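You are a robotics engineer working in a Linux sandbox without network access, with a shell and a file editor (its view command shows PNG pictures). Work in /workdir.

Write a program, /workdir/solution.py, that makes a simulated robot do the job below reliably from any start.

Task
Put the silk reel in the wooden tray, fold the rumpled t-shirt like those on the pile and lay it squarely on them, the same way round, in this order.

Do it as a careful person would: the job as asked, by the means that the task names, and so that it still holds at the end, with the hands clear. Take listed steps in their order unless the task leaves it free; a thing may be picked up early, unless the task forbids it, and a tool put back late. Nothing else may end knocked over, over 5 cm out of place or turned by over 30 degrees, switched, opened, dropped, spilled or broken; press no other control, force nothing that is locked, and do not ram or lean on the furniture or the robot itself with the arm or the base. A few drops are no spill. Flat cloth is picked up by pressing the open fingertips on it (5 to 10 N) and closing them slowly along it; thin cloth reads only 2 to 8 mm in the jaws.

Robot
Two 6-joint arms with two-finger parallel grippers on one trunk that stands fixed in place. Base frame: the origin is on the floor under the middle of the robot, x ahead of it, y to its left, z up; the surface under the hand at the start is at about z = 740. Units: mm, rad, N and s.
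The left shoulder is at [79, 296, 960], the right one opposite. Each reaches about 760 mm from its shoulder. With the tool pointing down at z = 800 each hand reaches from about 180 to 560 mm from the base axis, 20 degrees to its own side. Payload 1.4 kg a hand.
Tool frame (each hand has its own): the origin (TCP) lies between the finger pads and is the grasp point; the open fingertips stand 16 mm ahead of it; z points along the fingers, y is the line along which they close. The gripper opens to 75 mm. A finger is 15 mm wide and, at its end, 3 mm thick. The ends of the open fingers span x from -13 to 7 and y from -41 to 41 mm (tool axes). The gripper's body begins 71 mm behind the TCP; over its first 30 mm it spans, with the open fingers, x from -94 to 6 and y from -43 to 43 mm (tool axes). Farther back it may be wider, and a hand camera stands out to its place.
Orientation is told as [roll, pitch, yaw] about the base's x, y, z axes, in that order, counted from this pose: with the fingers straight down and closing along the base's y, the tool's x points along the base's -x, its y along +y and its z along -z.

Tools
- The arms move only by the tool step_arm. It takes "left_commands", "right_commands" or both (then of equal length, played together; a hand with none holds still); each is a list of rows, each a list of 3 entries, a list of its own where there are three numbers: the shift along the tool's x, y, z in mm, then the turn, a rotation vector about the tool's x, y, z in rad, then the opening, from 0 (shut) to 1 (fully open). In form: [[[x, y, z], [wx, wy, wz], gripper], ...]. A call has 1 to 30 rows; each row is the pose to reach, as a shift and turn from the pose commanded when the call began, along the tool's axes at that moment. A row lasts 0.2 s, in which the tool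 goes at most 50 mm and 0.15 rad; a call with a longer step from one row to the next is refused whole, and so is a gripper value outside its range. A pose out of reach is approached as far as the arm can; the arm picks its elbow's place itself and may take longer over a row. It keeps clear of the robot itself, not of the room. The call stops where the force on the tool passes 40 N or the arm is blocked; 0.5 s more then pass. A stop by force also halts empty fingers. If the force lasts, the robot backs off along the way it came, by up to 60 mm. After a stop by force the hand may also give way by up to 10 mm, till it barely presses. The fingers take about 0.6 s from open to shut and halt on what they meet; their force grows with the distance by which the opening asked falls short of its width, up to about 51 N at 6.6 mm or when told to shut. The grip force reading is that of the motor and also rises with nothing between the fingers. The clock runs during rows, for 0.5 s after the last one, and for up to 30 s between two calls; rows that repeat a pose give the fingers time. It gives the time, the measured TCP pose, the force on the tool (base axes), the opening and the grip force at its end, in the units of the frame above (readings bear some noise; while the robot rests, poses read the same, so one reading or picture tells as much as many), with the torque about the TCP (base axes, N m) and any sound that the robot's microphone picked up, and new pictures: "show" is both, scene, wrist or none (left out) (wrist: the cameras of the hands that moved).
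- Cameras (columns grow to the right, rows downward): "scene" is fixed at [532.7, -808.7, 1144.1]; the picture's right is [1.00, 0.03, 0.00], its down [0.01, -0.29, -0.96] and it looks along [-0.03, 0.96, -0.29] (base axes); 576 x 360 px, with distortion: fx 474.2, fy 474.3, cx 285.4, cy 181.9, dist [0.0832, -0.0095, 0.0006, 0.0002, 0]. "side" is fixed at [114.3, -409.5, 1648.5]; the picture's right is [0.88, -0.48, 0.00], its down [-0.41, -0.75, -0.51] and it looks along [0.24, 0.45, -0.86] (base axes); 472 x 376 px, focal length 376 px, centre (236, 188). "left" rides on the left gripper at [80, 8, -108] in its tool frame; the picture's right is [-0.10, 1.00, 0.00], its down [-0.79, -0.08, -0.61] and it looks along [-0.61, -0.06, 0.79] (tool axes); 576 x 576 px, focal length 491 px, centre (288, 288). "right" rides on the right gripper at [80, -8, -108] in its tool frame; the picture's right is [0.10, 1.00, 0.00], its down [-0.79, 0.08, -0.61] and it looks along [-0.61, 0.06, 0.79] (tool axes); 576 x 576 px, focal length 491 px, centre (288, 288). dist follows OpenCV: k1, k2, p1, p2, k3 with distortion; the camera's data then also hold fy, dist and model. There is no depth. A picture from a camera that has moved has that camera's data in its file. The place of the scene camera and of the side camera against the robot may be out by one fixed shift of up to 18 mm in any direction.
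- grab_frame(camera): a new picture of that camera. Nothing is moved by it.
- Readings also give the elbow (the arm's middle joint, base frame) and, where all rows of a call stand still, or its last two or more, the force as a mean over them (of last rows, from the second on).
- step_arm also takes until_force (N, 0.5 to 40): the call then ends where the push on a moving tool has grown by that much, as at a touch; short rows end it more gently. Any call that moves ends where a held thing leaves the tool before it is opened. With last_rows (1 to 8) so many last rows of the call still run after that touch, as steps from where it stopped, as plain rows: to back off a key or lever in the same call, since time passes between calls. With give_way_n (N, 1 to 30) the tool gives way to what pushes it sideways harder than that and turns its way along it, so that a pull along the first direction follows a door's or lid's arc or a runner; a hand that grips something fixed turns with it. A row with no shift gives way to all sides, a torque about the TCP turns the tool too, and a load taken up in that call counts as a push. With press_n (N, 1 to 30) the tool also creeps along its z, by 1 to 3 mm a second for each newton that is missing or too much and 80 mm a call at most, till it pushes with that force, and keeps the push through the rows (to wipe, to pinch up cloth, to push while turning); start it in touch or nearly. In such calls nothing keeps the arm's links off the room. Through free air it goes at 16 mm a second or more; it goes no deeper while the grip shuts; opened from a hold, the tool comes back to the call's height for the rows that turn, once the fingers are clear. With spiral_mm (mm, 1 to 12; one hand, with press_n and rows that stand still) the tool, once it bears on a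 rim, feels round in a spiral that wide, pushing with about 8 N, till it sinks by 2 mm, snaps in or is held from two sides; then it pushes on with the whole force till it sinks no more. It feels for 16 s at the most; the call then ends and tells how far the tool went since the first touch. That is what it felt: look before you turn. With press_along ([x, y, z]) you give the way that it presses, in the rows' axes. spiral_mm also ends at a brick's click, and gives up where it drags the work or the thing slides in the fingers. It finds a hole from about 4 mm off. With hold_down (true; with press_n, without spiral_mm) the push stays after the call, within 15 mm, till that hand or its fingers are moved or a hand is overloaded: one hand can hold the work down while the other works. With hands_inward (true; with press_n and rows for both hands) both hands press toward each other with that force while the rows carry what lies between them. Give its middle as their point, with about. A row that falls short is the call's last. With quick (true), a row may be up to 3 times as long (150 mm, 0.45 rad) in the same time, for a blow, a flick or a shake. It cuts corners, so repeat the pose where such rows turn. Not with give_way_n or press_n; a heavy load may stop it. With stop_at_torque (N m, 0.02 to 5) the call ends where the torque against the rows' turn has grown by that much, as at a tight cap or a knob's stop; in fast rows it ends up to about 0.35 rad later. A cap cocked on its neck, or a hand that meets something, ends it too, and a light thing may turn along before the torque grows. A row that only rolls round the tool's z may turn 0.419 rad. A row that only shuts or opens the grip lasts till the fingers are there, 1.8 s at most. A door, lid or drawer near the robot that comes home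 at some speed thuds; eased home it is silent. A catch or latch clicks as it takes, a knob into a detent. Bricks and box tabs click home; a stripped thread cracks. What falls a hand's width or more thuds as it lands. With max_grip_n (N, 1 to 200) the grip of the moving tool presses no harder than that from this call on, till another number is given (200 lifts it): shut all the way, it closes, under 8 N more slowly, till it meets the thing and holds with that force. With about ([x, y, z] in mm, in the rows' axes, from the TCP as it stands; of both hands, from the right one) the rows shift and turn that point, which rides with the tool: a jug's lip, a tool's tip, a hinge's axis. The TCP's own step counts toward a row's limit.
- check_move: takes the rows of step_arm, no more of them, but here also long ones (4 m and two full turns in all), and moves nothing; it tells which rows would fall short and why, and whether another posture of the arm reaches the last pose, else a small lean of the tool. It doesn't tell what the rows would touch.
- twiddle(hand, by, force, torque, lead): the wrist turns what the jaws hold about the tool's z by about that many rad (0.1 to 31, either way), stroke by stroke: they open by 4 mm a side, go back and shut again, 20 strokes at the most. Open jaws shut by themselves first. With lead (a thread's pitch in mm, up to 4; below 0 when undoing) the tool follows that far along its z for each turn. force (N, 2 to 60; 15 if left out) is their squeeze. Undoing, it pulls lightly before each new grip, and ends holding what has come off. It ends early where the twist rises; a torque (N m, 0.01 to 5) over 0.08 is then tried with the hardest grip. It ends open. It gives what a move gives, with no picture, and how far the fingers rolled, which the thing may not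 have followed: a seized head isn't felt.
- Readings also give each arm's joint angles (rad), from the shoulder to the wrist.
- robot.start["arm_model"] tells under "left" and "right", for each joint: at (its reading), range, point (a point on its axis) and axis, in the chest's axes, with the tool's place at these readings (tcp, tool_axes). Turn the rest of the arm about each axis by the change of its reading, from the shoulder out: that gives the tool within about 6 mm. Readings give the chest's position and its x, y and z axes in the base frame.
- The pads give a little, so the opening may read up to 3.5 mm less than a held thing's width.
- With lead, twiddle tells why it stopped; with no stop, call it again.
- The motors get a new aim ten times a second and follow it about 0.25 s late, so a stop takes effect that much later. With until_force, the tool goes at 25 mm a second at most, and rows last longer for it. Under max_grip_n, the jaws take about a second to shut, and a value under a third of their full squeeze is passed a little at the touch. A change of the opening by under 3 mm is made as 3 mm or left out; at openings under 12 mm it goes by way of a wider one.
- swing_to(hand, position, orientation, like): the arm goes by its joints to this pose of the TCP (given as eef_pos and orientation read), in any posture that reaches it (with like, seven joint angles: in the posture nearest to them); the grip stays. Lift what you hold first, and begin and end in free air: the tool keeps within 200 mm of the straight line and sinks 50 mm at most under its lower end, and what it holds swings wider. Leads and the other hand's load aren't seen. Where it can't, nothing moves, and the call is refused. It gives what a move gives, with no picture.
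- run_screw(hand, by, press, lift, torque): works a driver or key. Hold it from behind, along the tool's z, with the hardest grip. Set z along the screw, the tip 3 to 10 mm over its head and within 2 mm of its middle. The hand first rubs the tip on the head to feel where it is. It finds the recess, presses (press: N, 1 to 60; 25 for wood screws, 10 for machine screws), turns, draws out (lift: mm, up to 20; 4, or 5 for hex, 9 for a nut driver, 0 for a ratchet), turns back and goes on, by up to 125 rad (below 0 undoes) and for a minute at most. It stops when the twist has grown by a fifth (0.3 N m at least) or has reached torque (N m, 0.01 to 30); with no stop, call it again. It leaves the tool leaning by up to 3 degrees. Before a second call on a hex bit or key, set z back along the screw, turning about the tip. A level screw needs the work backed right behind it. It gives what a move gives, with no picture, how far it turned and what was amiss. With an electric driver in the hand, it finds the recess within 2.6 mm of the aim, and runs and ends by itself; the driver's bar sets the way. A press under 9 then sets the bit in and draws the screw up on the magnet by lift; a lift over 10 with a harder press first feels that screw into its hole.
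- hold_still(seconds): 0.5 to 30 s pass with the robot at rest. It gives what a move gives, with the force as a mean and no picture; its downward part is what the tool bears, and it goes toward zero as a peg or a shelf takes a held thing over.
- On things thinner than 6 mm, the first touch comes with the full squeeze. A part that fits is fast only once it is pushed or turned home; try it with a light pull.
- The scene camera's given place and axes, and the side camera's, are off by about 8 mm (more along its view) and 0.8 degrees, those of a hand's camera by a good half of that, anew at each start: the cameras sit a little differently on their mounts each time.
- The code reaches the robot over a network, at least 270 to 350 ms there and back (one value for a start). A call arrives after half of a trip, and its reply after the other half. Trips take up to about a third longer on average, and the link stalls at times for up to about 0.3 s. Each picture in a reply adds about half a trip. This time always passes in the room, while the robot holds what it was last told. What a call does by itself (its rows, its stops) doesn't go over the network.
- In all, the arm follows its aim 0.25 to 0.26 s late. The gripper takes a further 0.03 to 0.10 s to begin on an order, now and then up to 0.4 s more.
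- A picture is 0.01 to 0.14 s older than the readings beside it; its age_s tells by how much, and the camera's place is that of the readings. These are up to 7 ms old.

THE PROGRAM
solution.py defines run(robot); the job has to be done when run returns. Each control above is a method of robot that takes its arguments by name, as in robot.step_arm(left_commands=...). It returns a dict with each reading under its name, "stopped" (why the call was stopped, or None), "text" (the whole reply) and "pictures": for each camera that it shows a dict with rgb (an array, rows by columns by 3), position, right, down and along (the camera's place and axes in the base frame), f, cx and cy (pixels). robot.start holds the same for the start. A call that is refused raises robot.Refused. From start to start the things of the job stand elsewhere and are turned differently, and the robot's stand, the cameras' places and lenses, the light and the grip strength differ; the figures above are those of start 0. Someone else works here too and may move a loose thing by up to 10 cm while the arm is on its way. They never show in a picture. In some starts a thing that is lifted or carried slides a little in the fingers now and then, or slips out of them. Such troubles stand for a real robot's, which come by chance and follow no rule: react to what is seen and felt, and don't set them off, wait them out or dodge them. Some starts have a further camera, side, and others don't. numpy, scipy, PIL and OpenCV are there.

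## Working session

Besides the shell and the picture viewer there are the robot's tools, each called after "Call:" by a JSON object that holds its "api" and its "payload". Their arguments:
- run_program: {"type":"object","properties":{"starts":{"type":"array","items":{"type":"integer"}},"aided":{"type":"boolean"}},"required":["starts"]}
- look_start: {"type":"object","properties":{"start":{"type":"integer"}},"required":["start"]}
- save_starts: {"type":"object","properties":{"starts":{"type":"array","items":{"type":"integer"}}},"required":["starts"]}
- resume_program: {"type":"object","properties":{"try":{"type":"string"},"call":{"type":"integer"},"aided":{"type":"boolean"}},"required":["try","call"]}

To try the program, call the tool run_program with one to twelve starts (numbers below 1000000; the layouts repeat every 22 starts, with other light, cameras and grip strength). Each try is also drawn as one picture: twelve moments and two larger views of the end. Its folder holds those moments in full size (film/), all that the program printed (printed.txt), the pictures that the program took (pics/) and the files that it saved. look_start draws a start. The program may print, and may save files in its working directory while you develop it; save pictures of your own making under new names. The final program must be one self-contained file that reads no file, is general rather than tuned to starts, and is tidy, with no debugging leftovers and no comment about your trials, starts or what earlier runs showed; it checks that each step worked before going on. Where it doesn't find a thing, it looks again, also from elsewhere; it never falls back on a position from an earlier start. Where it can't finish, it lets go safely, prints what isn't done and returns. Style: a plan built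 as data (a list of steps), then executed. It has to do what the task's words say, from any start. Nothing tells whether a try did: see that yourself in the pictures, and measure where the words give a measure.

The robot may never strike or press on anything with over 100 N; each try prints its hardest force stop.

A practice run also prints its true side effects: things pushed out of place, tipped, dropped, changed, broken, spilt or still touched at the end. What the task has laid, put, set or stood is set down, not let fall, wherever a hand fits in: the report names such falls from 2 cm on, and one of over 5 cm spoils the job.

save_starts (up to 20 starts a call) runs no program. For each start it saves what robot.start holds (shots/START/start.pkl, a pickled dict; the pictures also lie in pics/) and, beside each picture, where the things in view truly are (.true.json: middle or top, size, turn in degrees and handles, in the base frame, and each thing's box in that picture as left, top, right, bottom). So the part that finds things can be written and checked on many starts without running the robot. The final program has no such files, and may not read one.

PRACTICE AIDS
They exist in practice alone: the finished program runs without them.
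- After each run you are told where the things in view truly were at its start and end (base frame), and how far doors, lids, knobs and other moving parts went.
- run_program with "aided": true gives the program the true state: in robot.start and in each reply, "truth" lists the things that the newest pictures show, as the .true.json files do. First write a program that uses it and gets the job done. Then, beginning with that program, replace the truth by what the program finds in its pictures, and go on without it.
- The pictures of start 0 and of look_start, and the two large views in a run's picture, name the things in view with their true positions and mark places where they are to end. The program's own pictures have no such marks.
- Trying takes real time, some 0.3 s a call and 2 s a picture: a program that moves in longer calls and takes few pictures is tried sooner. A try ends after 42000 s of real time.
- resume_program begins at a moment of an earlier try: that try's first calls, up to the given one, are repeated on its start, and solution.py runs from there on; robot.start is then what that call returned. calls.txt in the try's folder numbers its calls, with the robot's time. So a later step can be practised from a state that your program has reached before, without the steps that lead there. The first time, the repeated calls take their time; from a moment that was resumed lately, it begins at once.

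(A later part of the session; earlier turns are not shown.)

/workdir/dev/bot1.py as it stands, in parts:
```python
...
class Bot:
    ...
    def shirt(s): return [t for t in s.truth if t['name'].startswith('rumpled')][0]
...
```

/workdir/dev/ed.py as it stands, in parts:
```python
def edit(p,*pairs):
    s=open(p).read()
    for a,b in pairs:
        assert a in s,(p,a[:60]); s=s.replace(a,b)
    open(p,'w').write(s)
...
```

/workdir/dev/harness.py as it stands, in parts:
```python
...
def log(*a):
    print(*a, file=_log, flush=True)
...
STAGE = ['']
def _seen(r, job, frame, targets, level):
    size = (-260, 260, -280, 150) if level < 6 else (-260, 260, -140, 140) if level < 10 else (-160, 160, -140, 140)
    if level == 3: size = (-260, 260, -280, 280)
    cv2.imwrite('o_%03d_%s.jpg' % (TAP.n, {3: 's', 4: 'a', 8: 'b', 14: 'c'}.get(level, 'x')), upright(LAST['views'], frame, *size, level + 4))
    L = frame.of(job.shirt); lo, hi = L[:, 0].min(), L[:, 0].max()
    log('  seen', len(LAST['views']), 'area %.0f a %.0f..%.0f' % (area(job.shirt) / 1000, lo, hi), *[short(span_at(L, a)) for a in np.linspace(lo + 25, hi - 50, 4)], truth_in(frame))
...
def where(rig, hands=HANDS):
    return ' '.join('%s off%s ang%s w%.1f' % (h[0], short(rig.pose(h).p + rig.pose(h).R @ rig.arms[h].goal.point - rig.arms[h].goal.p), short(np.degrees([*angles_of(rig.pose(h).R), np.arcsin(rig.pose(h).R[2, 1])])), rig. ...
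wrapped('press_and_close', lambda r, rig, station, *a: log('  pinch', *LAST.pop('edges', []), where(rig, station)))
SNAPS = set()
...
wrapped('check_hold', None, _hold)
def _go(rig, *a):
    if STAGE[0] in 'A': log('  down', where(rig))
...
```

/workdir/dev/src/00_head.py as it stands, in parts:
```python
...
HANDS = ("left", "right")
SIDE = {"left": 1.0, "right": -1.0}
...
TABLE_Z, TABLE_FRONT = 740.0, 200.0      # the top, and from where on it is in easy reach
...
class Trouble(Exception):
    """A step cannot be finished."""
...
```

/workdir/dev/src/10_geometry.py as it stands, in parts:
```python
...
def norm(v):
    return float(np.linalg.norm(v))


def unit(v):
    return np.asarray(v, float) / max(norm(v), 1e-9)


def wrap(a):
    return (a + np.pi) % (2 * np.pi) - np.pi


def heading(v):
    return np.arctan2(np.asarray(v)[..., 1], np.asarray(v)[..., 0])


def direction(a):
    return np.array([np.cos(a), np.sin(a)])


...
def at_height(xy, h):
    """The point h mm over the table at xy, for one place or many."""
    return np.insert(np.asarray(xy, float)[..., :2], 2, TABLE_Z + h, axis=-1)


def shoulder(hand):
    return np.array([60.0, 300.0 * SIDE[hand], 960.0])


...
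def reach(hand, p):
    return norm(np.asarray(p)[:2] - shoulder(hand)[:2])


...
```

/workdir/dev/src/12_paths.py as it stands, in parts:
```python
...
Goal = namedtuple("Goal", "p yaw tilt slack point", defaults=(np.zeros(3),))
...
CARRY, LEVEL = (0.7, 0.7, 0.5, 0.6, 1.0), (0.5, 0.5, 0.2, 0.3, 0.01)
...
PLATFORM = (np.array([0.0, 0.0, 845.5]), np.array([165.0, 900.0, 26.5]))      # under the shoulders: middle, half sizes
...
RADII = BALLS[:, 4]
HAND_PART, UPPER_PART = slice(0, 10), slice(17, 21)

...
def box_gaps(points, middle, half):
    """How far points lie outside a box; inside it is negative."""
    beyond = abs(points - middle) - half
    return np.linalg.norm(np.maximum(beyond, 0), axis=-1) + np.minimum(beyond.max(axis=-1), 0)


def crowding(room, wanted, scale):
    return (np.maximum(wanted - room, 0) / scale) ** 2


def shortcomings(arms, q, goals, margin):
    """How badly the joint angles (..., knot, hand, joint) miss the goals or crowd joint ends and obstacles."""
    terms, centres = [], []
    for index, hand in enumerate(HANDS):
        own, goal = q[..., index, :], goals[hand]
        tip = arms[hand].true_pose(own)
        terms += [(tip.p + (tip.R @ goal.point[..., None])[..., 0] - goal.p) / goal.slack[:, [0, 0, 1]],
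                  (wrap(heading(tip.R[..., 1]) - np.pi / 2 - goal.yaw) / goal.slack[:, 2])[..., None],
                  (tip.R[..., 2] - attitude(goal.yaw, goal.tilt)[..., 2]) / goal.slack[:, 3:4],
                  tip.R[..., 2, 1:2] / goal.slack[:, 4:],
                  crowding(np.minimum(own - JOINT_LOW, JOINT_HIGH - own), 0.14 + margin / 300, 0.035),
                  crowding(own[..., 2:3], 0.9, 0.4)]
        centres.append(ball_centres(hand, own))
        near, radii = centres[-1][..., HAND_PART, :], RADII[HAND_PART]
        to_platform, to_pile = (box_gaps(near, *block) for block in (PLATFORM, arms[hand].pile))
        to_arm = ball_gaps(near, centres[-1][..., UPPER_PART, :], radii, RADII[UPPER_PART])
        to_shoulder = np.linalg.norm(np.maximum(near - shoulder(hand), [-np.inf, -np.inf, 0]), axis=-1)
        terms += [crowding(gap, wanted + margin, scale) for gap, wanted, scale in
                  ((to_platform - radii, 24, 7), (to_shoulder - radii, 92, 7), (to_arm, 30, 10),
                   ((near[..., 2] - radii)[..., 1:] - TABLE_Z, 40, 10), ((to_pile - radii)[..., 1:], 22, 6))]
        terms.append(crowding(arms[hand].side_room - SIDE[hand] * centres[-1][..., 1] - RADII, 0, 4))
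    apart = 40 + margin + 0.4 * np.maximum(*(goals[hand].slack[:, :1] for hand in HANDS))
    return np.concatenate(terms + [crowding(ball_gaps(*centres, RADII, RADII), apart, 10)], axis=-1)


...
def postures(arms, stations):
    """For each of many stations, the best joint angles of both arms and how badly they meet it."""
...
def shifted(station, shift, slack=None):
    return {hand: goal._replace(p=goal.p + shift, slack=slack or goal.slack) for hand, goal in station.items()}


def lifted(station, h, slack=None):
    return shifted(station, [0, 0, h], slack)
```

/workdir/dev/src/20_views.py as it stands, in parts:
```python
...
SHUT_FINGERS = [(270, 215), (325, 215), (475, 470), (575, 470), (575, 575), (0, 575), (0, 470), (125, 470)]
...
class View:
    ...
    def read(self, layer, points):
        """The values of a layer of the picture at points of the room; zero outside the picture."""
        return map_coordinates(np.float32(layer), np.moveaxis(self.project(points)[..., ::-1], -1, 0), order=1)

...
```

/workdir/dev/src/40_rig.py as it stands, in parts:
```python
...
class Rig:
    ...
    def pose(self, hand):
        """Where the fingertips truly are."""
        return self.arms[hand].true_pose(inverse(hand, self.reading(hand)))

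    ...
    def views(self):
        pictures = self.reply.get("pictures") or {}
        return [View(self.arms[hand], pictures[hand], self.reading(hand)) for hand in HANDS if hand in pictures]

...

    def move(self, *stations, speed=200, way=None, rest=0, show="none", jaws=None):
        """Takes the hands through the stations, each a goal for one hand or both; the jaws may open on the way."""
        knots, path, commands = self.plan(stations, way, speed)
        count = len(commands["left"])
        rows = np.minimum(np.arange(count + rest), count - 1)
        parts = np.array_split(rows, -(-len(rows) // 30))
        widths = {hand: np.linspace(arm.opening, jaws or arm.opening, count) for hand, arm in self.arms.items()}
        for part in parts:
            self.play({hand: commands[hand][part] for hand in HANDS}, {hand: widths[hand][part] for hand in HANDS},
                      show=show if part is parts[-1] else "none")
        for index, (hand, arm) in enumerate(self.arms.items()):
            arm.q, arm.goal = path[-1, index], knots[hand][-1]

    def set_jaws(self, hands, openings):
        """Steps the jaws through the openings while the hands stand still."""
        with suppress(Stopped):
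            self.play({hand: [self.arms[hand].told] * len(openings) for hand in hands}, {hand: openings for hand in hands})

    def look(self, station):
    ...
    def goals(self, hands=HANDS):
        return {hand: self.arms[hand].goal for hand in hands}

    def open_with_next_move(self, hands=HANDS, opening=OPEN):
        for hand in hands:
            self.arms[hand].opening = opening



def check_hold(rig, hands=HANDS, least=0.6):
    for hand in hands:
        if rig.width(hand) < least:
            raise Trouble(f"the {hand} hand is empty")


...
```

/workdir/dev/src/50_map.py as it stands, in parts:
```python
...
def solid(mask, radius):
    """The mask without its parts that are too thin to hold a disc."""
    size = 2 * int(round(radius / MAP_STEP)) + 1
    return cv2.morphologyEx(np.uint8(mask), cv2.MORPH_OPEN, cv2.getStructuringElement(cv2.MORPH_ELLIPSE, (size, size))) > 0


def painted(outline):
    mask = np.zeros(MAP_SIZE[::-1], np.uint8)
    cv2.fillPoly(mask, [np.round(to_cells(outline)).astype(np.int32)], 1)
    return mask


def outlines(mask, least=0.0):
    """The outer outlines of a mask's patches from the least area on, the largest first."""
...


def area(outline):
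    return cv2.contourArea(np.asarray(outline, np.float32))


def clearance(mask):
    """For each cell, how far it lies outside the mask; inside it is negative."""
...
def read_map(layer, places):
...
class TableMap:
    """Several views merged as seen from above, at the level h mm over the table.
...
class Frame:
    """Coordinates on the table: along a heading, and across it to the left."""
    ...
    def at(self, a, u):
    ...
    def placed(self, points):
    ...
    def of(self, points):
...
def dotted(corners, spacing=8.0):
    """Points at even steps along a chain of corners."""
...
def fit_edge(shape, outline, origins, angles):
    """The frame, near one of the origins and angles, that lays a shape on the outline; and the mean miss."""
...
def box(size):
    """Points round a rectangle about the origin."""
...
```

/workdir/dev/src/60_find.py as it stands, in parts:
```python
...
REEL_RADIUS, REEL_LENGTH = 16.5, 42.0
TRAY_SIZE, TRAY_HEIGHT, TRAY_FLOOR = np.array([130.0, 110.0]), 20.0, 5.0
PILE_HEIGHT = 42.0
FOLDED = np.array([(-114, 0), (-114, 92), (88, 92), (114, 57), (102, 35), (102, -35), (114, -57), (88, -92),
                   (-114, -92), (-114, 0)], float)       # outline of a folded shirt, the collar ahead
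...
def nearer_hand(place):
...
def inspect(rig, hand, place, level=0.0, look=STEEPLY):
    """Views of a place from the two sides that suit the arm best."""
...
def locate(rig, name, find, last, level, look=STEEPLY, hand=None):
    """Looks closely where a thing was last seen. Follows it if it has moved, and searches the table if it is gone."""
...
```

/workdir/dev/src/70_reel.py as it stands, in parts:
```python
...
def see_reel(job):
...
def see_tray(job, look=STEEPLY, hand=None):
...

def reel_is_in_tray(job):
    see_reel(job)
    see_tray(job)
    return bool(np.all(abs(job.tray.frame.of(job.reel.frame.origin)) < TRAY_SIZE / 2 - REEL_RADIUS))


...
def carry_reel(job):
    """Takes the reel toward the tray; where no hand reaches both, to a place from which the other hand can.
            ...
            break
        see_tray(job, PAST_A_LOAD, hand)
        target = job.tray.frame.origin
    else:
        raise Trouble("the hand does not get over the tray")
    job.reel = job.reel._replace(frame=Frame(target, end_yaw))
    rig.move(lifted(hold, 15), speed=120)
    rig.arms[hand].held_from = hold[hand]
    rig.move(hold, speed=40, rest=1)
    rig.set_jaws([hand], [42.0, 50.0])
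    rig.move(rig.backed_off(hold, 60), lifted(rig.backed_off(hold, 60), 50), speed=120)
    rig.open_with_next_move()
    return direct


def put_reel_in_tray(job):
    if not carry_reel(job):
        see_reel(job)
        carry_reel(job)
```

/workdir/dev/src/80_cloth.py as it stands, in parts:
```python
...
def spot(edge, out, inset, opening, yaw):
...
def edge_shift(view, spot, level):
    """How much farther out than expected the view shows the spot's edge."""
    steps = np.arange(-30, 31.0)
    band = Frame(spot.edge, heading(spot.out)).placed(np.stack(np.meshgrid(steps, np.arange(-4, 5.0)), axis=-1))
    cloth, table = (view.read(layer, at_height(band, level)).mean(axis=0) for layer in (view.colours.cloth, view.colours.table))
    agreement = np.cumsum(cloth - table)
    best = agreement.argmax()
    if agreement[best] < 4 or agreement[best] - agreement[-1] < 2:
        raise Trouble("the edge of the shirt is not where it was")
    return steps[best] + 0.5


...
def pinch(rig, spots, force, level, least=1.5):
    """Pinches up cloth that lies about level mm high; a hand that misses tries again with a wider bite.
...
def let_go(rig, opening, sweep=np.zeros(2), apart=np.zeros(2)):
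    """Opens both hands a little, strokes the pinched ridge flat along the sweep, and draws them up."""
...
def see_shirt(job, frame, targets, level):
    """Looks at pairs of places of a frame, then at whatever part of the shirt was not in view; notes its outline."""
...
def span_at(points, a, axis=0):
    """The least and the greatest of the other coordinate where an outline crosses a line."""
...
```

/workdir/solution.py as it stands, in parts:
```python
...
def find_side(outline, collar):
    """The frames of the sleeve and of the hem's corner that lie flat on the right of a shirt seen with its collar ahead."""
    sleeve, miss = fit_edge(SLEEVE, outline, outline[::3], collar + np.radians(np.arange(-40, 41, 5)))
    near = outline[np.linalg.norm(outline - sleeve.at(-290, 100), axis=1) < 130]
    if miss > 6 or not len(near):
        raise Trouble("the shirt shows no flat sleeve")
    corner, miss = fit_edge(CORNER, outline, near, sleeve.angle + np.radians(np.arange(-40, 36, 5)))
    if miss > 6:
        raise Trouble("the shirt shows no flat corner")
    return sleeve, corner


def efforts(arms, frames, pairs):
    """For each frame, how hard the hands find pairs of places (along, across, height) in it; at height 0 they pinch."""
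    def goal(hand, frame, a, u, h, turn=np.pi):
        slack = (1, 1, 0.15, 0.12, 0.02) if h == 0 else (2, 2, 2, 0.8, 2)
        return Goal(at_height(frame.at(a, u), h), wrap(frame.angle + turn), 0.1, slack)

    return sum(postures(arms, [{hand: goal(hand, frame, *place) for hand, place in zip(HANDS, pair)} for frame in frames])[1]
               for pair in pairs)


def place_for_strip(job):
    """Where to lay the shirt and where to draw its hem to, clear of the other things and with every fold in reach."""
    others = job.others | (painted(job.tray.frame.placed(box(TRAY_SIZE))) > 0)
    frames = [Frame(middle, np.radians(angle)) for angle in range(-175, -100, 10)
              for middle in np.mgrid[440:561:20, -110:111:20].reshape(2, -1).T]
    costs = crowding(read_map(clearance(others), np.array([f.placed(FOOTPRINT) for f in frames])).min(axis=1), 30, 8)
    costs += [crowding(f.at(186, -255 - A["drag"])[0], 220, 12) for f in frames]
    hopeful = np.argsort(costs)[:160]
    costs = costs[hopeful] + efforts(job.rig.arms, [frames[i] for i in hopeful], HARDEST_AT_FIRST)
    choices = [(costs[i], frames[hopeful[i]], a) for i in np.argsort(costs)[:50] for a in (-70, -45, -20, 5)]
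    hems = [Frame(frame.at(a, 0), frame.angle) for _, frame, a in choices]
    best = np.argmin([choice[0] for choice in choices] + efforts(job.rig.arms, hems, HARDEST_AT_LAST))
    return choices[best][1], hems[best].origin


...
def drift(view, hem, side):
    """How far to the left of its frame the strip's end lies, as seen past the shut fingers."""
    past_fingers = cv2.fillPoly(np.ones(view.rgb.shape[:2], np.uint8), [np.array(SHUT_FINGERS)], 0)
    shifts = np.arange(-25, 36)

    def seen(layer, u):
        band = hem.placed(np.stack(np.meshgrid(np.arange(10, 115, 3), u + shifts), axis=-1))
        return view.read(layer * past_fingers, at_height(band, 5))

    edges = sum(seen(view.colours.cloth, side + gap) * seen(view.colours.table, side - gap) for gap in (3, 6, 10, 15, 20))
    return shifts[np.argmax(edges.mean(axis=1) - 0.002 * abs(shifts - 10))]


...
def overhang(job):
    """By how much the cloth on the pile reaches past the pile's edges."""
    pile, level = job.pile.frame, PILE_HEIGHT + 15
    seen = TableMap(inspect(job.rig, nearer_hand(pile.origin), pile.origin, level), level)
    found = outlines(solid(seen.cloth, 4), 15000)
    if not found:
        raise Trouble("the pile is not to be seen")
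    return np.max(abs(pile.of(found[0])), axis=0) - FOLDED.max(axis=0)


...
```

View /workdir/dev/t.png

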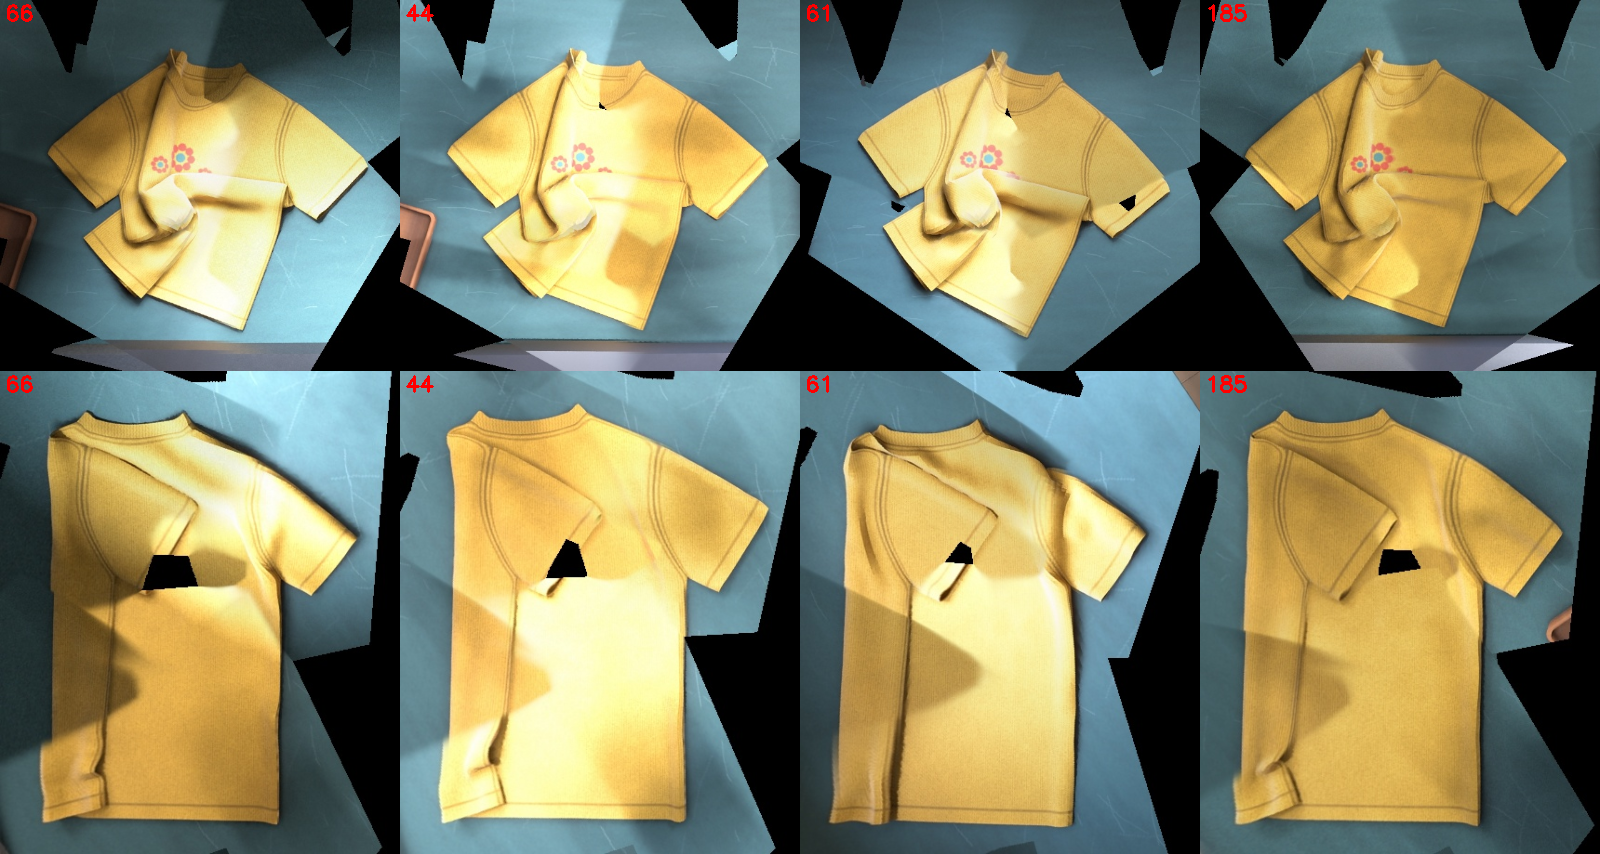

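```bash
cd /workdir/dev; mkdir -p old/src6; cp src/* old/src6/; ls src; cat > src/82_fold.py <<'E'


# ---------------------------------------------------------------- folding the shirt
# The shirt is hung by its right fold line and laid face down, which folds that side in. Then the other side is
# folded in, and the shoulders over to the hem. The strip's frame points to the collar; in it the left hand works
# at the lesser coordinates.

SLEEVE = np.array([(108, 165), (81, 115), (0, 0), (-82, 62), (-68, 90)], float)   # about its tip, toward the collar
CORNER = np.array([(110, 0), (0, 0), (0, 110)], float)                            # side seam and hem
SHOULDER_FOLD, HEM_FOLD = (104, 158), 61        # where the fold line ends: from the sleeve's tip, from the side seam
WIDTH, SLEEVE_TIP = 174.0, 118.0                # of the strip; how far ahead of its middle a flat sleeve ends

# The room that the strip takes, and the places of both hands (along, across, height) that are hardest to reach.
FOOTPRINT = dotted(np.array([(200, 105), (-222, 105), (-222, -160), (-40, -160), (92, -245), (222, -57), (222, 57)]), 40)
HARDEST_AT_FIRST = [((-186, -270, 345), (186, -270, 345)), ((-186, 88, 8), (186, 88, 8)),
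                    ((-200, -142, 0), (88, -230, 0)), ((-180, -142, 85), (108, -230, 85)), ((170, -80, 0, 0.1), (170, 80, 0))]
HARDEST_AT_LAST = [((330, -80, 165, 0.1), (330, 80, 165)), ((30, -78, 0), (30, 78, 0))]

# The ways of the hands. To where the shirt hangs: share of the way, height. Laying it down: across the strip, height.
SWING = ((0.03, 270), (0.15, 375), (0.3, 375), (0.45, 375), (0.6, 375), (0.8, 375), (1, 375))
LAY_DOWN = ((-275, 350), (-207, 290), (-78, 190), (30, 90), (75, 28), (88, 8))
# Folding a side in: share of the way, height as a share of the flap. Folding in half: share of the way, height, twist.
SIDE_ARC = ((0, 0), (0.15, 0.3), (0.4, 0.5), (0.62, 0.46), (0.82, 0.22), (1, 0))
HALF_ARC = ((0.2, 160, 0), (0.42, 140, 0), (0.62, 95, 0), (0.82, 55, 0.1), (0.97, 36, 0.9), (1, 24, 1))
# Onto the pile: way and height as shares of the hanging length, tilt.
PILE_ARC = ((0.02, 1.12, 0.6), (0.15, 0.92, 0.6), (0.42, 0.7, 0.55), (0.72, 0.45, 0.5), (0.95, 0.24, 0.4))

# Carrying the folded shirt: each hand's bite at a side edge, the least width of all its layers in the jaws, the height
# of the pinched ridge, and where in the pile's frame its fold is aimed so that it settles on the pile's edge.
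BITES, ALL_LAYERS, RIDGE = {"left": 33.0, "right": 28.0}, 6.7, 24.0
FOLD_AIM, FOLD_TURN = (-124.0, 14.0), -0.12
FULL_REACH = 766.0


def find_side(outline, collar):
    """The frames of the sleeve and of the hem's corner that lie flat on the right of a shirt seen with its collar ahead."""
    sleeve, miss = fit_edge(SLEEVE, outline, outline[::3], collar + np.radians(np.arange(-40, 41, 5)))
    near = outline[np.linalg.norm(outline - sleeve.at(-290, 100), axis=1) < 130]
    if miss > 6 or not len(near):
        raise Trouble("the shirt shows no flat sleeve")
    corner, miss = fit_edge(CORNER, outline, near, sleeve.angle + np.radians(np.arange(-40, 36, 5)))
    if miss > 6:
        raise Trouble("the shirt shows no flat corner")
    return sleeve, corner


def efforts(arms, frames, pairs):
    """For each frame, how hard the hands find pairs of places (along, across, height) in it; at height 0 they pinch."""
    def goal(frame, a, u, h, turn=np.pi):
        slack = (1, 1, 0.15, 0.12, 0.02) if h == 0 else (2, 2, 2, 0.8, 2)
        return Goal(at_height(frame.at(a, u), h), wrap(frame.angle + turn), 0.1, slack)

    return sum(postures(arms, [{hand: goal(frame, *place) for hand, place in zip(HANDS, pair)} for frame in frames])[1]
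               for pair in pairs)


def place_for_strip(job):
    """Where to lay the shirt and where to draw its hem to, clear of the other things and with every fold in reach."""
    others = job.others | (painted(job.tray.frame.placed(box(TRAY_SIZE))) > 0)
    frames = [Frame(middle, np.radians(angle)) for angle in range(-175, -100, 10)
              for middle in np.mgrid[440:561:20, -110:111:20].reshape(2, -1).T]
    costs = crowding(read_map(clearance(others), np.array([f.placed(FOOTPRINT) for f in frames])).min(axis=1), 30, 8)
    costs += [crowding(f.at(186, -270)[0], 220, 12) for f in frames]
    hopeful = np.argsort(costs)[:160]
    costs = costs[hopeful] + efforts(job.rig.arms, [frames[i] for i in hopeful], HARDEST_AT_FIRST)
    choices = [(costs[i], frames[hopeful[i]], a) for i in np.argsort(costs)[:50] for a in (-70, -45, -20, 5)]
    hems = [Frame(frame.at(a, 0), frame.angle) for _, frame, a in choices]
    best = np.argmin([choice[0] for choice in choices] + efforts(job.rig.arms, hems, HARDEST_AT_LAST))
    return choices[best][1], hems[best].origin


def lies_face_up(job):
    frame = Frame(job.shirt.mean(axis=0), 0.0)
    see_shirt(job, frame, (((90, 110), (100, -140)), ((-110, 90), (-110, -130))), level=3)
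    return area(job.shirt) > 80000


def turn_face_down(job):
    """Hangs the shirt by the ends of its right fold line, which smooths it, and lays it down on its front."""
    rig = job.rig
    sleeve, corner = find_side(job.shirt, 0.0)
    job.strip, job.landing = place_for_strip(job)
    strip, at_hem, at_shoulder = job.strip, corner.at(0, HEM_FOLD), sleeve.at(*SHOULDER_FOLD)
    tab = float(np.clip(TABLE_FRONT + 20 - at_hem[0], 28, 50))
    askew = np.clip((290 - corner.at(tab, HEM_FOLD)[0]) / 300, 0, 0.15)     # the wrist needs room in front of the trunk
    far = np.clip((reach("right", at_shoulder) - 600) / 80, 0, 1)           # slanting fingers need a wider bite
    spots = {"left": spot(at_hem, -corner.along, tab, 32, wrap(corner.angle - askew)),
             "right": spot(at_shoulder, sleeve.along, 9 - 3 * far, 42 + 14 * far, wrap(sleeve.angle))}
    station = {hand: taken.goal for hand, taken in pinch(rig, spots, force=9, level=3).items()}
    ends = np.array([tab - 234, 186 + 26 * far])

    def line(frame, u, h, slack=0):
        return {hand: Goal(at_height(frame.at(a, u), h), frame.angle, 0.0, CARRY) for hand, a in zip(HANDS, ends + [slack, 0])}

    start, angle = (station["left"].p + station["right"].p)[:2] / 2, heading(station["right"].p - station["left"].p)
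    swing = [line(Frame(start + (strip.at(0, -277) - start) * s ** 2 + np.sin(np.pi * s) * np.array([50, -40]),
                        angle + (strip.angle - angle) * s), 0, h, slack=10) for s, h in SWING]
    rig.move(lifted(station, 110, CARRY), *swing, speed=160, rest=3)
    check_hold(rig)
    rig.move(*(line(strip, u, h) for u, h in LAY_DOWN), speed=120)
    let_go(rig, 20.0)


def lies_face_down(job):
    see_shirt(job, job.strip, (((-160, -90), (170, 40)), ((130, -150), (-120, 50))), level=4)
    points = job.strip.of(job.shirt)
    slope, edge = np.polyfit(*np.transpose([(a, span_at(points, a)[1]) for a in range(-170, 171, 20)]), 1)
    job.strip = Frame(job.strip.at(0, edge - WIDTH / 2), job.strip.angle + np.arctan(slope))
    return 95000 < area(job.shirt) < 130000 and np.ptp(points[:, 0]) > 400


def fold_other_side(job):
    """Takes the hem's corner and the sleeve's tip, draws the sleeve straight, and turns that side over."""
    rig, strip = job.rig, job.strip
    sleeve, corner = find_side(job.shirt, strip.angle)
    spots = {"left": spot(corner.at(18, 0), -corner.across, 10, 26, wrap(corner.angle + np.pi)),
             "right": spot(sleeve.placed(10 * unit(SLEEVE[3])), -strip.across, 12, 26, wrap(strip.angle + np.pi))}
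    taken = pinch(rig, spots, force=7, level=3)
    lengthwise = strip.of(job.shirt)[:, 0]
    droop = np.clip((lengthwise.min() + lengthwise.max()) / 2 + SLEEVE_TIP - strip.of(sleeve.origin)[0], 0, 45)
    stations = [{} for _ in SIDE_ARC]
    for hand, ahead, tug, loop in (("left", 0, 0, 8), ("right", droop, 9, 18)):
        goal = taken[hand].goal
        straight = goal.p[:2] + ahead * (strip.along - 0.4 * strip.across)
        flap = -WIDTH / 2 - strip.of(straight)[1] - taken[hand].opening / 2
        for station, (share, rise) in zip(stations, SIDE_ARC):
            place = straight + (share * (2 * flap - loop + tug) - tug) * strip.across
            station[hand] = goal._replace(p=at_height(place, 16 + rise * flap), slack=CARRY)
    rig.move(*stations, speed=110)
    check_hold(rig)
    let_go(rig, 16.0, sweep=28 * strip.across)


def fit_strip(job, end, length):
    """The frame between the strip's long sides with its origin on the straight end (1 or -1), and by how much it misses."""
    shape = np.array([(-end * length, 90), (0, 90), (0, -90), (-end * length, -90)], float)
    last = end * np.max(end * job.strip.of(job.shirt)[:, 0])
    origins = job.strip.placed(np.mgrid[-30:31:5, -30:31:5].reshape(2, -1).T + [last, 0])
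    return fit_edge(shape, job.shirt, origins, job.strip.angle + np.radians(np.arange(-20, 21, 4)))


def is_a_strip(job):
    see_shirt(job, job.strip, (((-160, -40), (170, 40)), ((150, -60), (-120, 50))), level=8)
    job.hem, miss = fit_strip(job, -1, 360)
    return miss < 12 and np.ptp(job.hem.of(job.shirt)[:, 1]) < WIDTH + 45


def drift(view, hem, side):
    """How far to the left of its frame the strip's end lies, as seen past the shut fingers."""
    past_fingers = cv2.fillPoly(np.ones(view.rgb.shape[:2], np.uint8), [np.array(SHUT_FINGERS)], 0)
    shifts = np.arange(-25, 36)

    def seen(layer, u):
        band = hem.placed(np.stack(np.meshgrid(np.arange(10, 115, 3), u + shifts), axis=-1))
        return view.read(layer * past_fingers, at_height(band, 5))

    edges = sum(seen(view.colours.cloth, side + gap) * seen(view.colours.table, side - gap) for gap in (3, 6, 10, 15, 20))
    return shifts[np.argmax(edges.mean(axis=1) - 0.002 * abs(shifts - 10))]


def fold_in_half(job):
    """Lifts the shoulders, draws the hem to where they can be laid on it, and lays them there with the collar up."""
    rig, hem = job.rig, job.hem
    points, spots = hem.of(job.shirt), {}
    yaws = {"left": wrap(hem.angle + 0.1), "right": wrap(hem.angle + np.pi)}
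    for index, hand in enumerate(HANDS):
        side = span_at(points, points[:, 0].max() - 60)[index]
        a = span_at(points, side + SIDE[hand] * 16, axis=1)[1] - 18
        spots[hand] = spot(hem.at(a, span_at(points, a - 10)[index]), -SIDE[hand] * hem.across, 12, 36, yaws[hand])
    held = {hand: hem.of(taken.goal.p) for hand, taken in pinch(rig, spots, force=8, level=8).items()}
    start, middle = np.mean(list(held.values()), axis=0)

    def hold(a, h, turned_over, aside=0.0, twist=0.0):
        station = {}
        for hand, (own, u) in held.items():
            ahead, higher = (own - start) * direction(np.pi * turned_over)
            place = at_height(hem.at(a + ahead, u + aside + SIDE[hand] * 10 * min(twist + 0.4, 1)), h + higher)
            station[hand] = Goal(place, yaws[hand] + SIDE[hand] * 1.65 * twist, 0.1, (0.7, 0.7, 0.15, 0.4, 1.0))
        return station

    landing = hem.of(job.landing)[0]
    far, end = landing + start - 81, landing + 19
    rig.move(hold(start - 4, 40, 0.1), hold(start + 0.3 * (far - start), 132, 0.25), hold(far, 165, 0.3),
             speed=100, rest=2, show="wrist")
    check_hold(rig)
    sides = span_at(points, 45)
    aside = drift(rig.views()[1], Frame(hem.at(landing, 0), hem.angle), sides[0]) + np.mean(sides) - middle
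    rig.move(*(hold(far + (end - far) * share, h, 0.3 + 0.7 * share, aside * min(0.3 + share, 1), twist)
               for share, h, twist in HALF_ARC), speed=100)
    check_hold(rig)
    let_go(rig, 24.0, sweep=-42 * hem.along, apart=-12 * hem.across)
    job.strip = Frame(hem.at(end + 55, middle + aside), hem.angle)


def is_folded(job):
    see_shirt(job, job.strip, (((-70, -60), (70, 90)), ((70, -90), (-70, 60))), level=14)
    job.fold, miss = fit_strip(job, 1, 170)
    length, width = np.ptp(job.fold.of(job.shirt), axis=0)
    return miss < 12 and length < 275 and width < WIDTH + 70


def out_of_reach(place):
    """How far to the left a place has to move for the left hand to get there."""
    ahead, aside = place[:2] - shoulder("left")[:2]
    return max(-aside - np.sqrt(FULL_REACH ** 2 - ahead ** 2), 0.0)


def spread(rig, hands, left):
    """Loosens the hands and strokes the pinched edges outward as the jaws open."""
    rig.set_jaws(hands, [18.0])
    rig.move({hand: goal._replace(p=goal.p + [*(SIDE[hand] * BITES[hand] * left), 0]) for hand, goal in rig.goals(hands).items()},
             speed=25, jaws=50.0)


def lay_on_pile(job):
    """Hangs the folded shirt by its side edges, sets its fold on the pile's near edge and lays it out from there."""
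    rig, fold = job.rig, job.fold
    job.pile = locate(rig, "pile", find_pile, job.pile, PILE_HEIGHT)
    pile = job.pile.frame
    length = 152 - min(0.6 * out_of_reach(pile.at(35, 45)), 18)         # from the fold to the hands
    sides = span_at(fold.of(job.shirt), -length)
    spots = {hand: spot(fold.at(-length, u), -SIDE[hand] * fold.across, BITES[hand], 2 * BITES[hand] + 6, wrap(fold.angle + np.pi))
             for hand, u in zip(HANDS, sides)}
    taken = pinch(rig, spots, force=9, level=12, least=ALL_LAYERS)
    start = Frame(fold.at(-length, np.mean(sides)), fold.angle)
    target = Frame(pile.at(*FOLD_AIM), wrap(pile.angle) - np.pi + FOLD_TURN)
    across = {hand: start.of(taken[hand].goal.p)[1] + SIDE[hand] * 11 for hand in HANDS}
    leaves = {hand: np.append(RIDGE * fold.along, 0) @ rig.pose(hand).R for hand in HANDS}      # where the cloth leaves the jaws

    def hold(frame, a, h, tilt=0.6, hanging=1.0):
        aside = [0, out_of_reach(frame.at(a, across["left"]))]
        return {hand: Goal(at_height(frame.at(a, across[hand]) + aside, h), wrap(frame.angle + np.pi), tilt, CARRY,
                           hanging * leaves[hand]) for hand in HANDS}

    free, end = length - RIDGE, -length - 10
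    high = free + 80
    rig.move(hold(start, 30, 60, 0.3), hold(start, 80, 160, 0.4), hold(start, 110, high), speed=120, rest=1)
    check_hold(rig)
    between = Frame((start.at(110, 0) + target.at(-60, 0)) / 2, target.angle)
    rig.move(hold(between, 0, high), hold(target, 0, high), speed=150, rest=3)
    rig.move(*(hold(target, -a * free, PILE_HEIGHT + h * free, tilt) for a, h, tilt in PILE_ARC),
             hold(target, end, PILE_HEIGHT + 20, 0.3, hanging=0), speed=100)
    check_hold(rig)
    short = out_of_reach(target.at(end, across["left"]))
    if short > 6:                       # the right hand draws the shirt the rest of the way alone
        spread(rig, ["left"], pile.across)
        rig.move(shifted(rig.goals(["right"]), [0, -short, 0]), speed=40)
    spread(rig, ["right"] if short > 6 else HANDS, pile.across)
    let_go(rig, 50.0)


def overhang(job):
    """By how much the cloth on the pile reaches past the pile's edges."""
    pile, level = job.pile.frame, PILE_HEIGHT + 15
    seen = TableMap(inspect(job.rig, nearer_hand(pile.origin), pile.origin, level), level)
    found = outlines(solid(seen.cloth, 4), 15000)
    if not found:
        raise Trouble("the pile is not to be seen")
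    return np.max(abs(pile.of(found[0])), axis=0) - FOLDED.max(axis=0)


def lies_on_pile(job):
    return overhang(job).max() < 25
E
python3 - <<'E'
from ed import edit
edit('src/12_paths.py',
 ("HAND_PART, UPPER_PART = slice(0, 10), slice(17, 21)","HAND_PART, LOWER_PART, UPPER_PART = slice(0, 10), slice(0, 13), slice(17, 21)"),
 ("        to_platform, to_pile = (box_gaps(near, *block) for block in (PLATFORM, arms[hand].pile))\n",
  "        to_platform = box_gaps(centres[-1][..., LOWER_PART, :], *PLATFORM) - RADII[LOWER_PART]\n        to_pile = box_gaps(near, *arms[hand].pile)\n"),
 ("((to_platform - radii, 24, 7),","((to_platform, 24, 7),"))
edit('src/40_rig.py',
 ('''    def move(self, *stations, speed=200, way=None, rest=0, show="none", jaws=None):
        """Takes the hands through the stations, each a goal for one hand or both; the jaws may open on the way."""''',
  '''    def move(self, *stations, speed=200, way=None, rest=0, show="none", jaws=None, **options):
        """Takes the hands through the stations, each a goal for one hand or both; their jaws may open on the way."""'''),
 ("widths = {hand: np.linspace(arm.opening, jaws or arm.opening, count) for hand, arm in self.arms.items()}",
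  "widths = {hand: np.linspace(arm.opening, jaws if jaws and hand in stations[-1] else arm.opening, count)\n                  for hand, arm in self.arms.items()}"),
 ("{hand: widths[hand][part] for hand in HANDS},\n                      show=show if part is parts[-1] else \"none\")","{hand: widths[hand][part] for hand in HANDS},\n                      show=show if part is parts[-1] else \"none\", **options)"),
 ("            self.arms[hand].opening = opening\n\n\n\n","            self.arms[hand].opening = opening\n\n\n"))
edit('src/70_reel.py',
 ("    rig.move(hold, speed=40, rest=1)\n    rig.set_jaws([hand], [42.0, 50.0])","    with suppress(Stopped):\n        rig.move(hold, speed=25, rest=1, until_force=20)\n    rig.set_jaws([hand], [42.0, 50.0])"),
 ('''def reel_is_in_tray(job):
    see_reel(job)
    see_tray(job)
    return bool(np.all(abs(job.tray.frame.of(job.reel.frame.origin)) < TRAY_SIZE / 2 - REEL_RADIUS))
''','''def within_tray(job):
    return bool(np.all(abs(job.tray.frame.of(job.reel.frame.origin)) < TRAY_SIZE / 2 - REEL_RADIUS))


def reel_is_in_tray(job):
    see_reel(job)
    see_tray(job)
    return within_tray(job)
'''),
 ("    if not carry_reel(job):\n","    if not within_tray(job) and not carry_reel(job):\n"))
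edit('src/80_cloth.py',("steps = np.arange(-30, 31.0)","steps = np.arange(-45, 31.0)"))
E
sed -i 's/^def _seen(r, job, frame, targets, level):/def _seen(r, job, frame, targets, level=0):/; s/lambda r, rig, station, \*a: log/lambda r, rig, station, *a, **k: log/; s/^def _go(rig, \*a):/def _go(rig, *a, **k):/' harness.py
python3 - <<'E'
s=open('/workdir/dev/x1.py').read()
i=s.index('V1 = ');s=s[:i]+'''_drift = drift
def drift(view, hem, side):
    r = _drift(view, hem, side); log('  drift', r); return r
_spread = spread
def spread(rig, hands, left):
    log('  spread', hands, where(rig)); _spread(rig, hands, left)
PLANS = {None: ("SRABCD", "")}
'''
open('/workdir/dev/x1.py','w').write(s)
E
./build.sh x1.py; (python3 fake.py 13 > /tmp/f13.txt 2>&1 &) ; python3 fake.py 3 2>&1 | tail -5; sleep 20; cat /tmp/f13.txt | tail; for s in 13 3; do grep -v '^#' /tmp/dry_start$s/log.txt | sed -n '/^B t/,$p' | cut -c1-200 | head -40; done
```

```text
00_head.py
10_geometry.py
12_paths.py
20_views.py
30_calib.py
40_rig.py
50_map.py
60_find.py
70_reel.py
80_cloth.py
82_fold.py
90_plan.py
B t 0.0
  pinch l off[-22,5,-33] ang[45,6,4] w7.2 r off[-7,-14,-27] ang[45,1,-1] w7.2
  hold l off[1,-2,-4] ang[45,17,-14] w7.2 r off[3,-2,-4] ang[42,6,-3] w7.2
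  seen 5 area 93 a -106..252 [-158,26] [-201,120] [-220,138] [-165,145] sides [225,367,290,322] top 54 TRUE [[8,-206],[255,-140],[205,151],[-116,-148],[-52,82]]
  fit -0 [-221,-1] miss 2.0
C t 0.0
  pinch l off[-16,17,-36] ang[-130,3,-5] w7.2 r off[-18,-1,-24] ang[46,2,3] w7.2
  hold l off[-2,-5,9] ang[-131,8,16] w7.2 r off[-3,-1,2] ang[44,4,4] w7.2
  drift -25
  hold l off[-1,1,-3] ang[-32,8,-27] w7.2 r off[1,2,-5] ang[-45,-13,24] w7.2
  seen 4 area 89 a -128..221 [-133,65] [-177,140] [-196,169] [-142,164] sides [225,367,290,322] top 54 TRUE [[-21,-181],[226,-114],[176,176],[-145,-122],[-81,108]]
  fit -0 [110,0] miss 1.7
D t 0.0
   pile [388,-467] 0  true [388,-467,771]
  pinch l off[-13,23,-45] ang[56,-17,5] w7.2 r off[-39,-19,-47] ang[29,10,1] w7.2
  hold l off[0,-2,9] ang[32,65,-20] w7.2 r off[1,-2,3] ang[43,36,19] w7.2
  hold l off[2,1,-4] ang[-5,66,-63] w7.2 r off[3,-1,-2] ang[-5,24,1] w7.2
  spread ['left'] l off[2,1,-4] ang[-5,66,-63] w7.2 r off[3,-1,-2] ang[-5,24,1] w7.2
  spread ['right'] l off[2,1,-1] ang[-5,54,-47] w50.0 r off[1,-4,-2] ang[-9,24,-3] w7.2
  overhang [78,305]
  SAYS Did not manage to lay it on the pile.
  seen 4 area 89 a -128..221 [-133,65] [-177,140] [-196,169] [-142,169] sides [225,367,290,322] top 54 TRUE [[-21,-181],[226,-114],[176,176],[-145,-122],[-81,108]]
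  fit -0 [110,0] miss 1.7
   pile [388,-467] 0  true [388,-467,771]
  pinch l off[-13,23,-45] ang[56,-17,5] w7.2 r off[-39,-19,-47] ang[29,10,1] w7.2
  hold l off[0,-2,9] ang[32,65,-20] w7.2 r off[1,-2,3] ang[43,36,19] w7.2
  hold l off[2,1,-4] ang[-5,66,-63] w7.2 r off[3,-1,-2] ang[-5,24,1] w7.2
  spread ['left'] l off[2,1,-4] ang[-5,66,-63] w7.2 r off[3,-1,-2] ang[-5,24,1] w7.2
  spread ['right'] l off[2,1,-1] ang[-5,54,-47] w50.0 r off[1,-4,-2] ang[-9,24,-3] w7.2
  overhang [78,305]
  SAYS Did not manage to lay it on the pile.
  seen 4 area 89 a -128..220 [-133,65] [-177,140] [-196,169] [-142,162] sides [225,367,290,322] top 54 TRUE [[-21,-181],[226,-114],[176,176],[-145,-122],[-81,108]]
  fit -0 [110,0] miss 1.7
   pile [388,-467] 0  true [388,-467,771]
  pinch l off[-13,23,-45] ang[56,-17,5] w7.2 r off[-39,-19,-47] ang[29,10,1] w7.2
  hold l off[0,-2,9] ang[32,65,-20] w7.2 r off[1,-2,3] ang[43,36,19] w7.2
  hold l off[2,1,-4] ang[-5,66,-63] w7.2 r off[3,-1,-2] ang[-5,24,1] w7.2
  spread ['left'] l off[2,1,-4] ang[-5,66,-63] w7.2 r off[3,-1,-2] ang[-5,24,1] w7.2
  spread ['right'] l off[2,1,-1] ang[-5,54,-47] w50.0 r off[1,-4,-2] ang[-9,24,-3] w7.2
  overhang [78,305]
B t 0.0
  pinch l off[-20,1,-30] ang[55,4,4] w7.2 r off[-11,-21,-34] ang[55,4,-1] w7.2
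  hold l off[2,-1,-4] ang[55,13,-9] w7.2 r off[3,-2,-4] ang[52,12,-4] w7.2
  seen 5 area 88 a -41..312 [-221,18] [-209,85] [-260,114] [-101,120] sides [225,367,290,321] top 54 TRUE [[84,-246],[321,-150],[235,133],[-46,-203],[-11,33]]
  fit 0 [-221,0] miss 1.9
C t 0.0
  pinch l off[-18,13,-30] ang[-120,3,-4] w7.2 r off[-19,-6,-33] ang[56,2,3] w7.2
  hold l off[-2,-3,-4] ang[-121,3,11] w7.2 r off[-2,-3,3] ang[55,4,1] w7.2
  drift 10
  hold l off[-1,1,-3] ang[-23,8,-25] w7.2 r off[0,2,-5] ang[-37,-3,34] w7.2
  seen 5 area 83 a -118..229 [-233,4] [-223,69] [-270,97] [-114,104] sides [225,367,290,321] top 54 TRUE [[5,-256],[241,-161],[156,122],[-126,-213],[-90,23]]
  fit -0 [111,0] miss 1.3
D t 0.0
   pile [338,-367] 0  true [338,-367,771]
  pinch l off[-16,20,-43] ang[63,-15,5] w7.2 r off[-52,-34,-70] ang[62,30,6] w7.2
  hold l off[0,-2,7] ang[38,68,-18] w7.2 r off[-3,0,3] ang[52,35,9] w7.2
  hold l off[2,0,-4] ang[-5,45,-35] w7.2 r off[3,-1,-2] ang[-6,24,1] w7.2
  spread ('left', 'right') l off[2,0,-4] ang[-5,45,-35] w7.2 r off[3,-1,-2] ang[-6,24,1] w7.2
  overhang [-6,13]
  end sides [225,367,290,321] top 54 TRUE [[-43,526],[-100,277],[181,185],[67,608],[240,444]] box [[55,610],[-100,277],[172,176],[245,489]] pile [0,0]
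```

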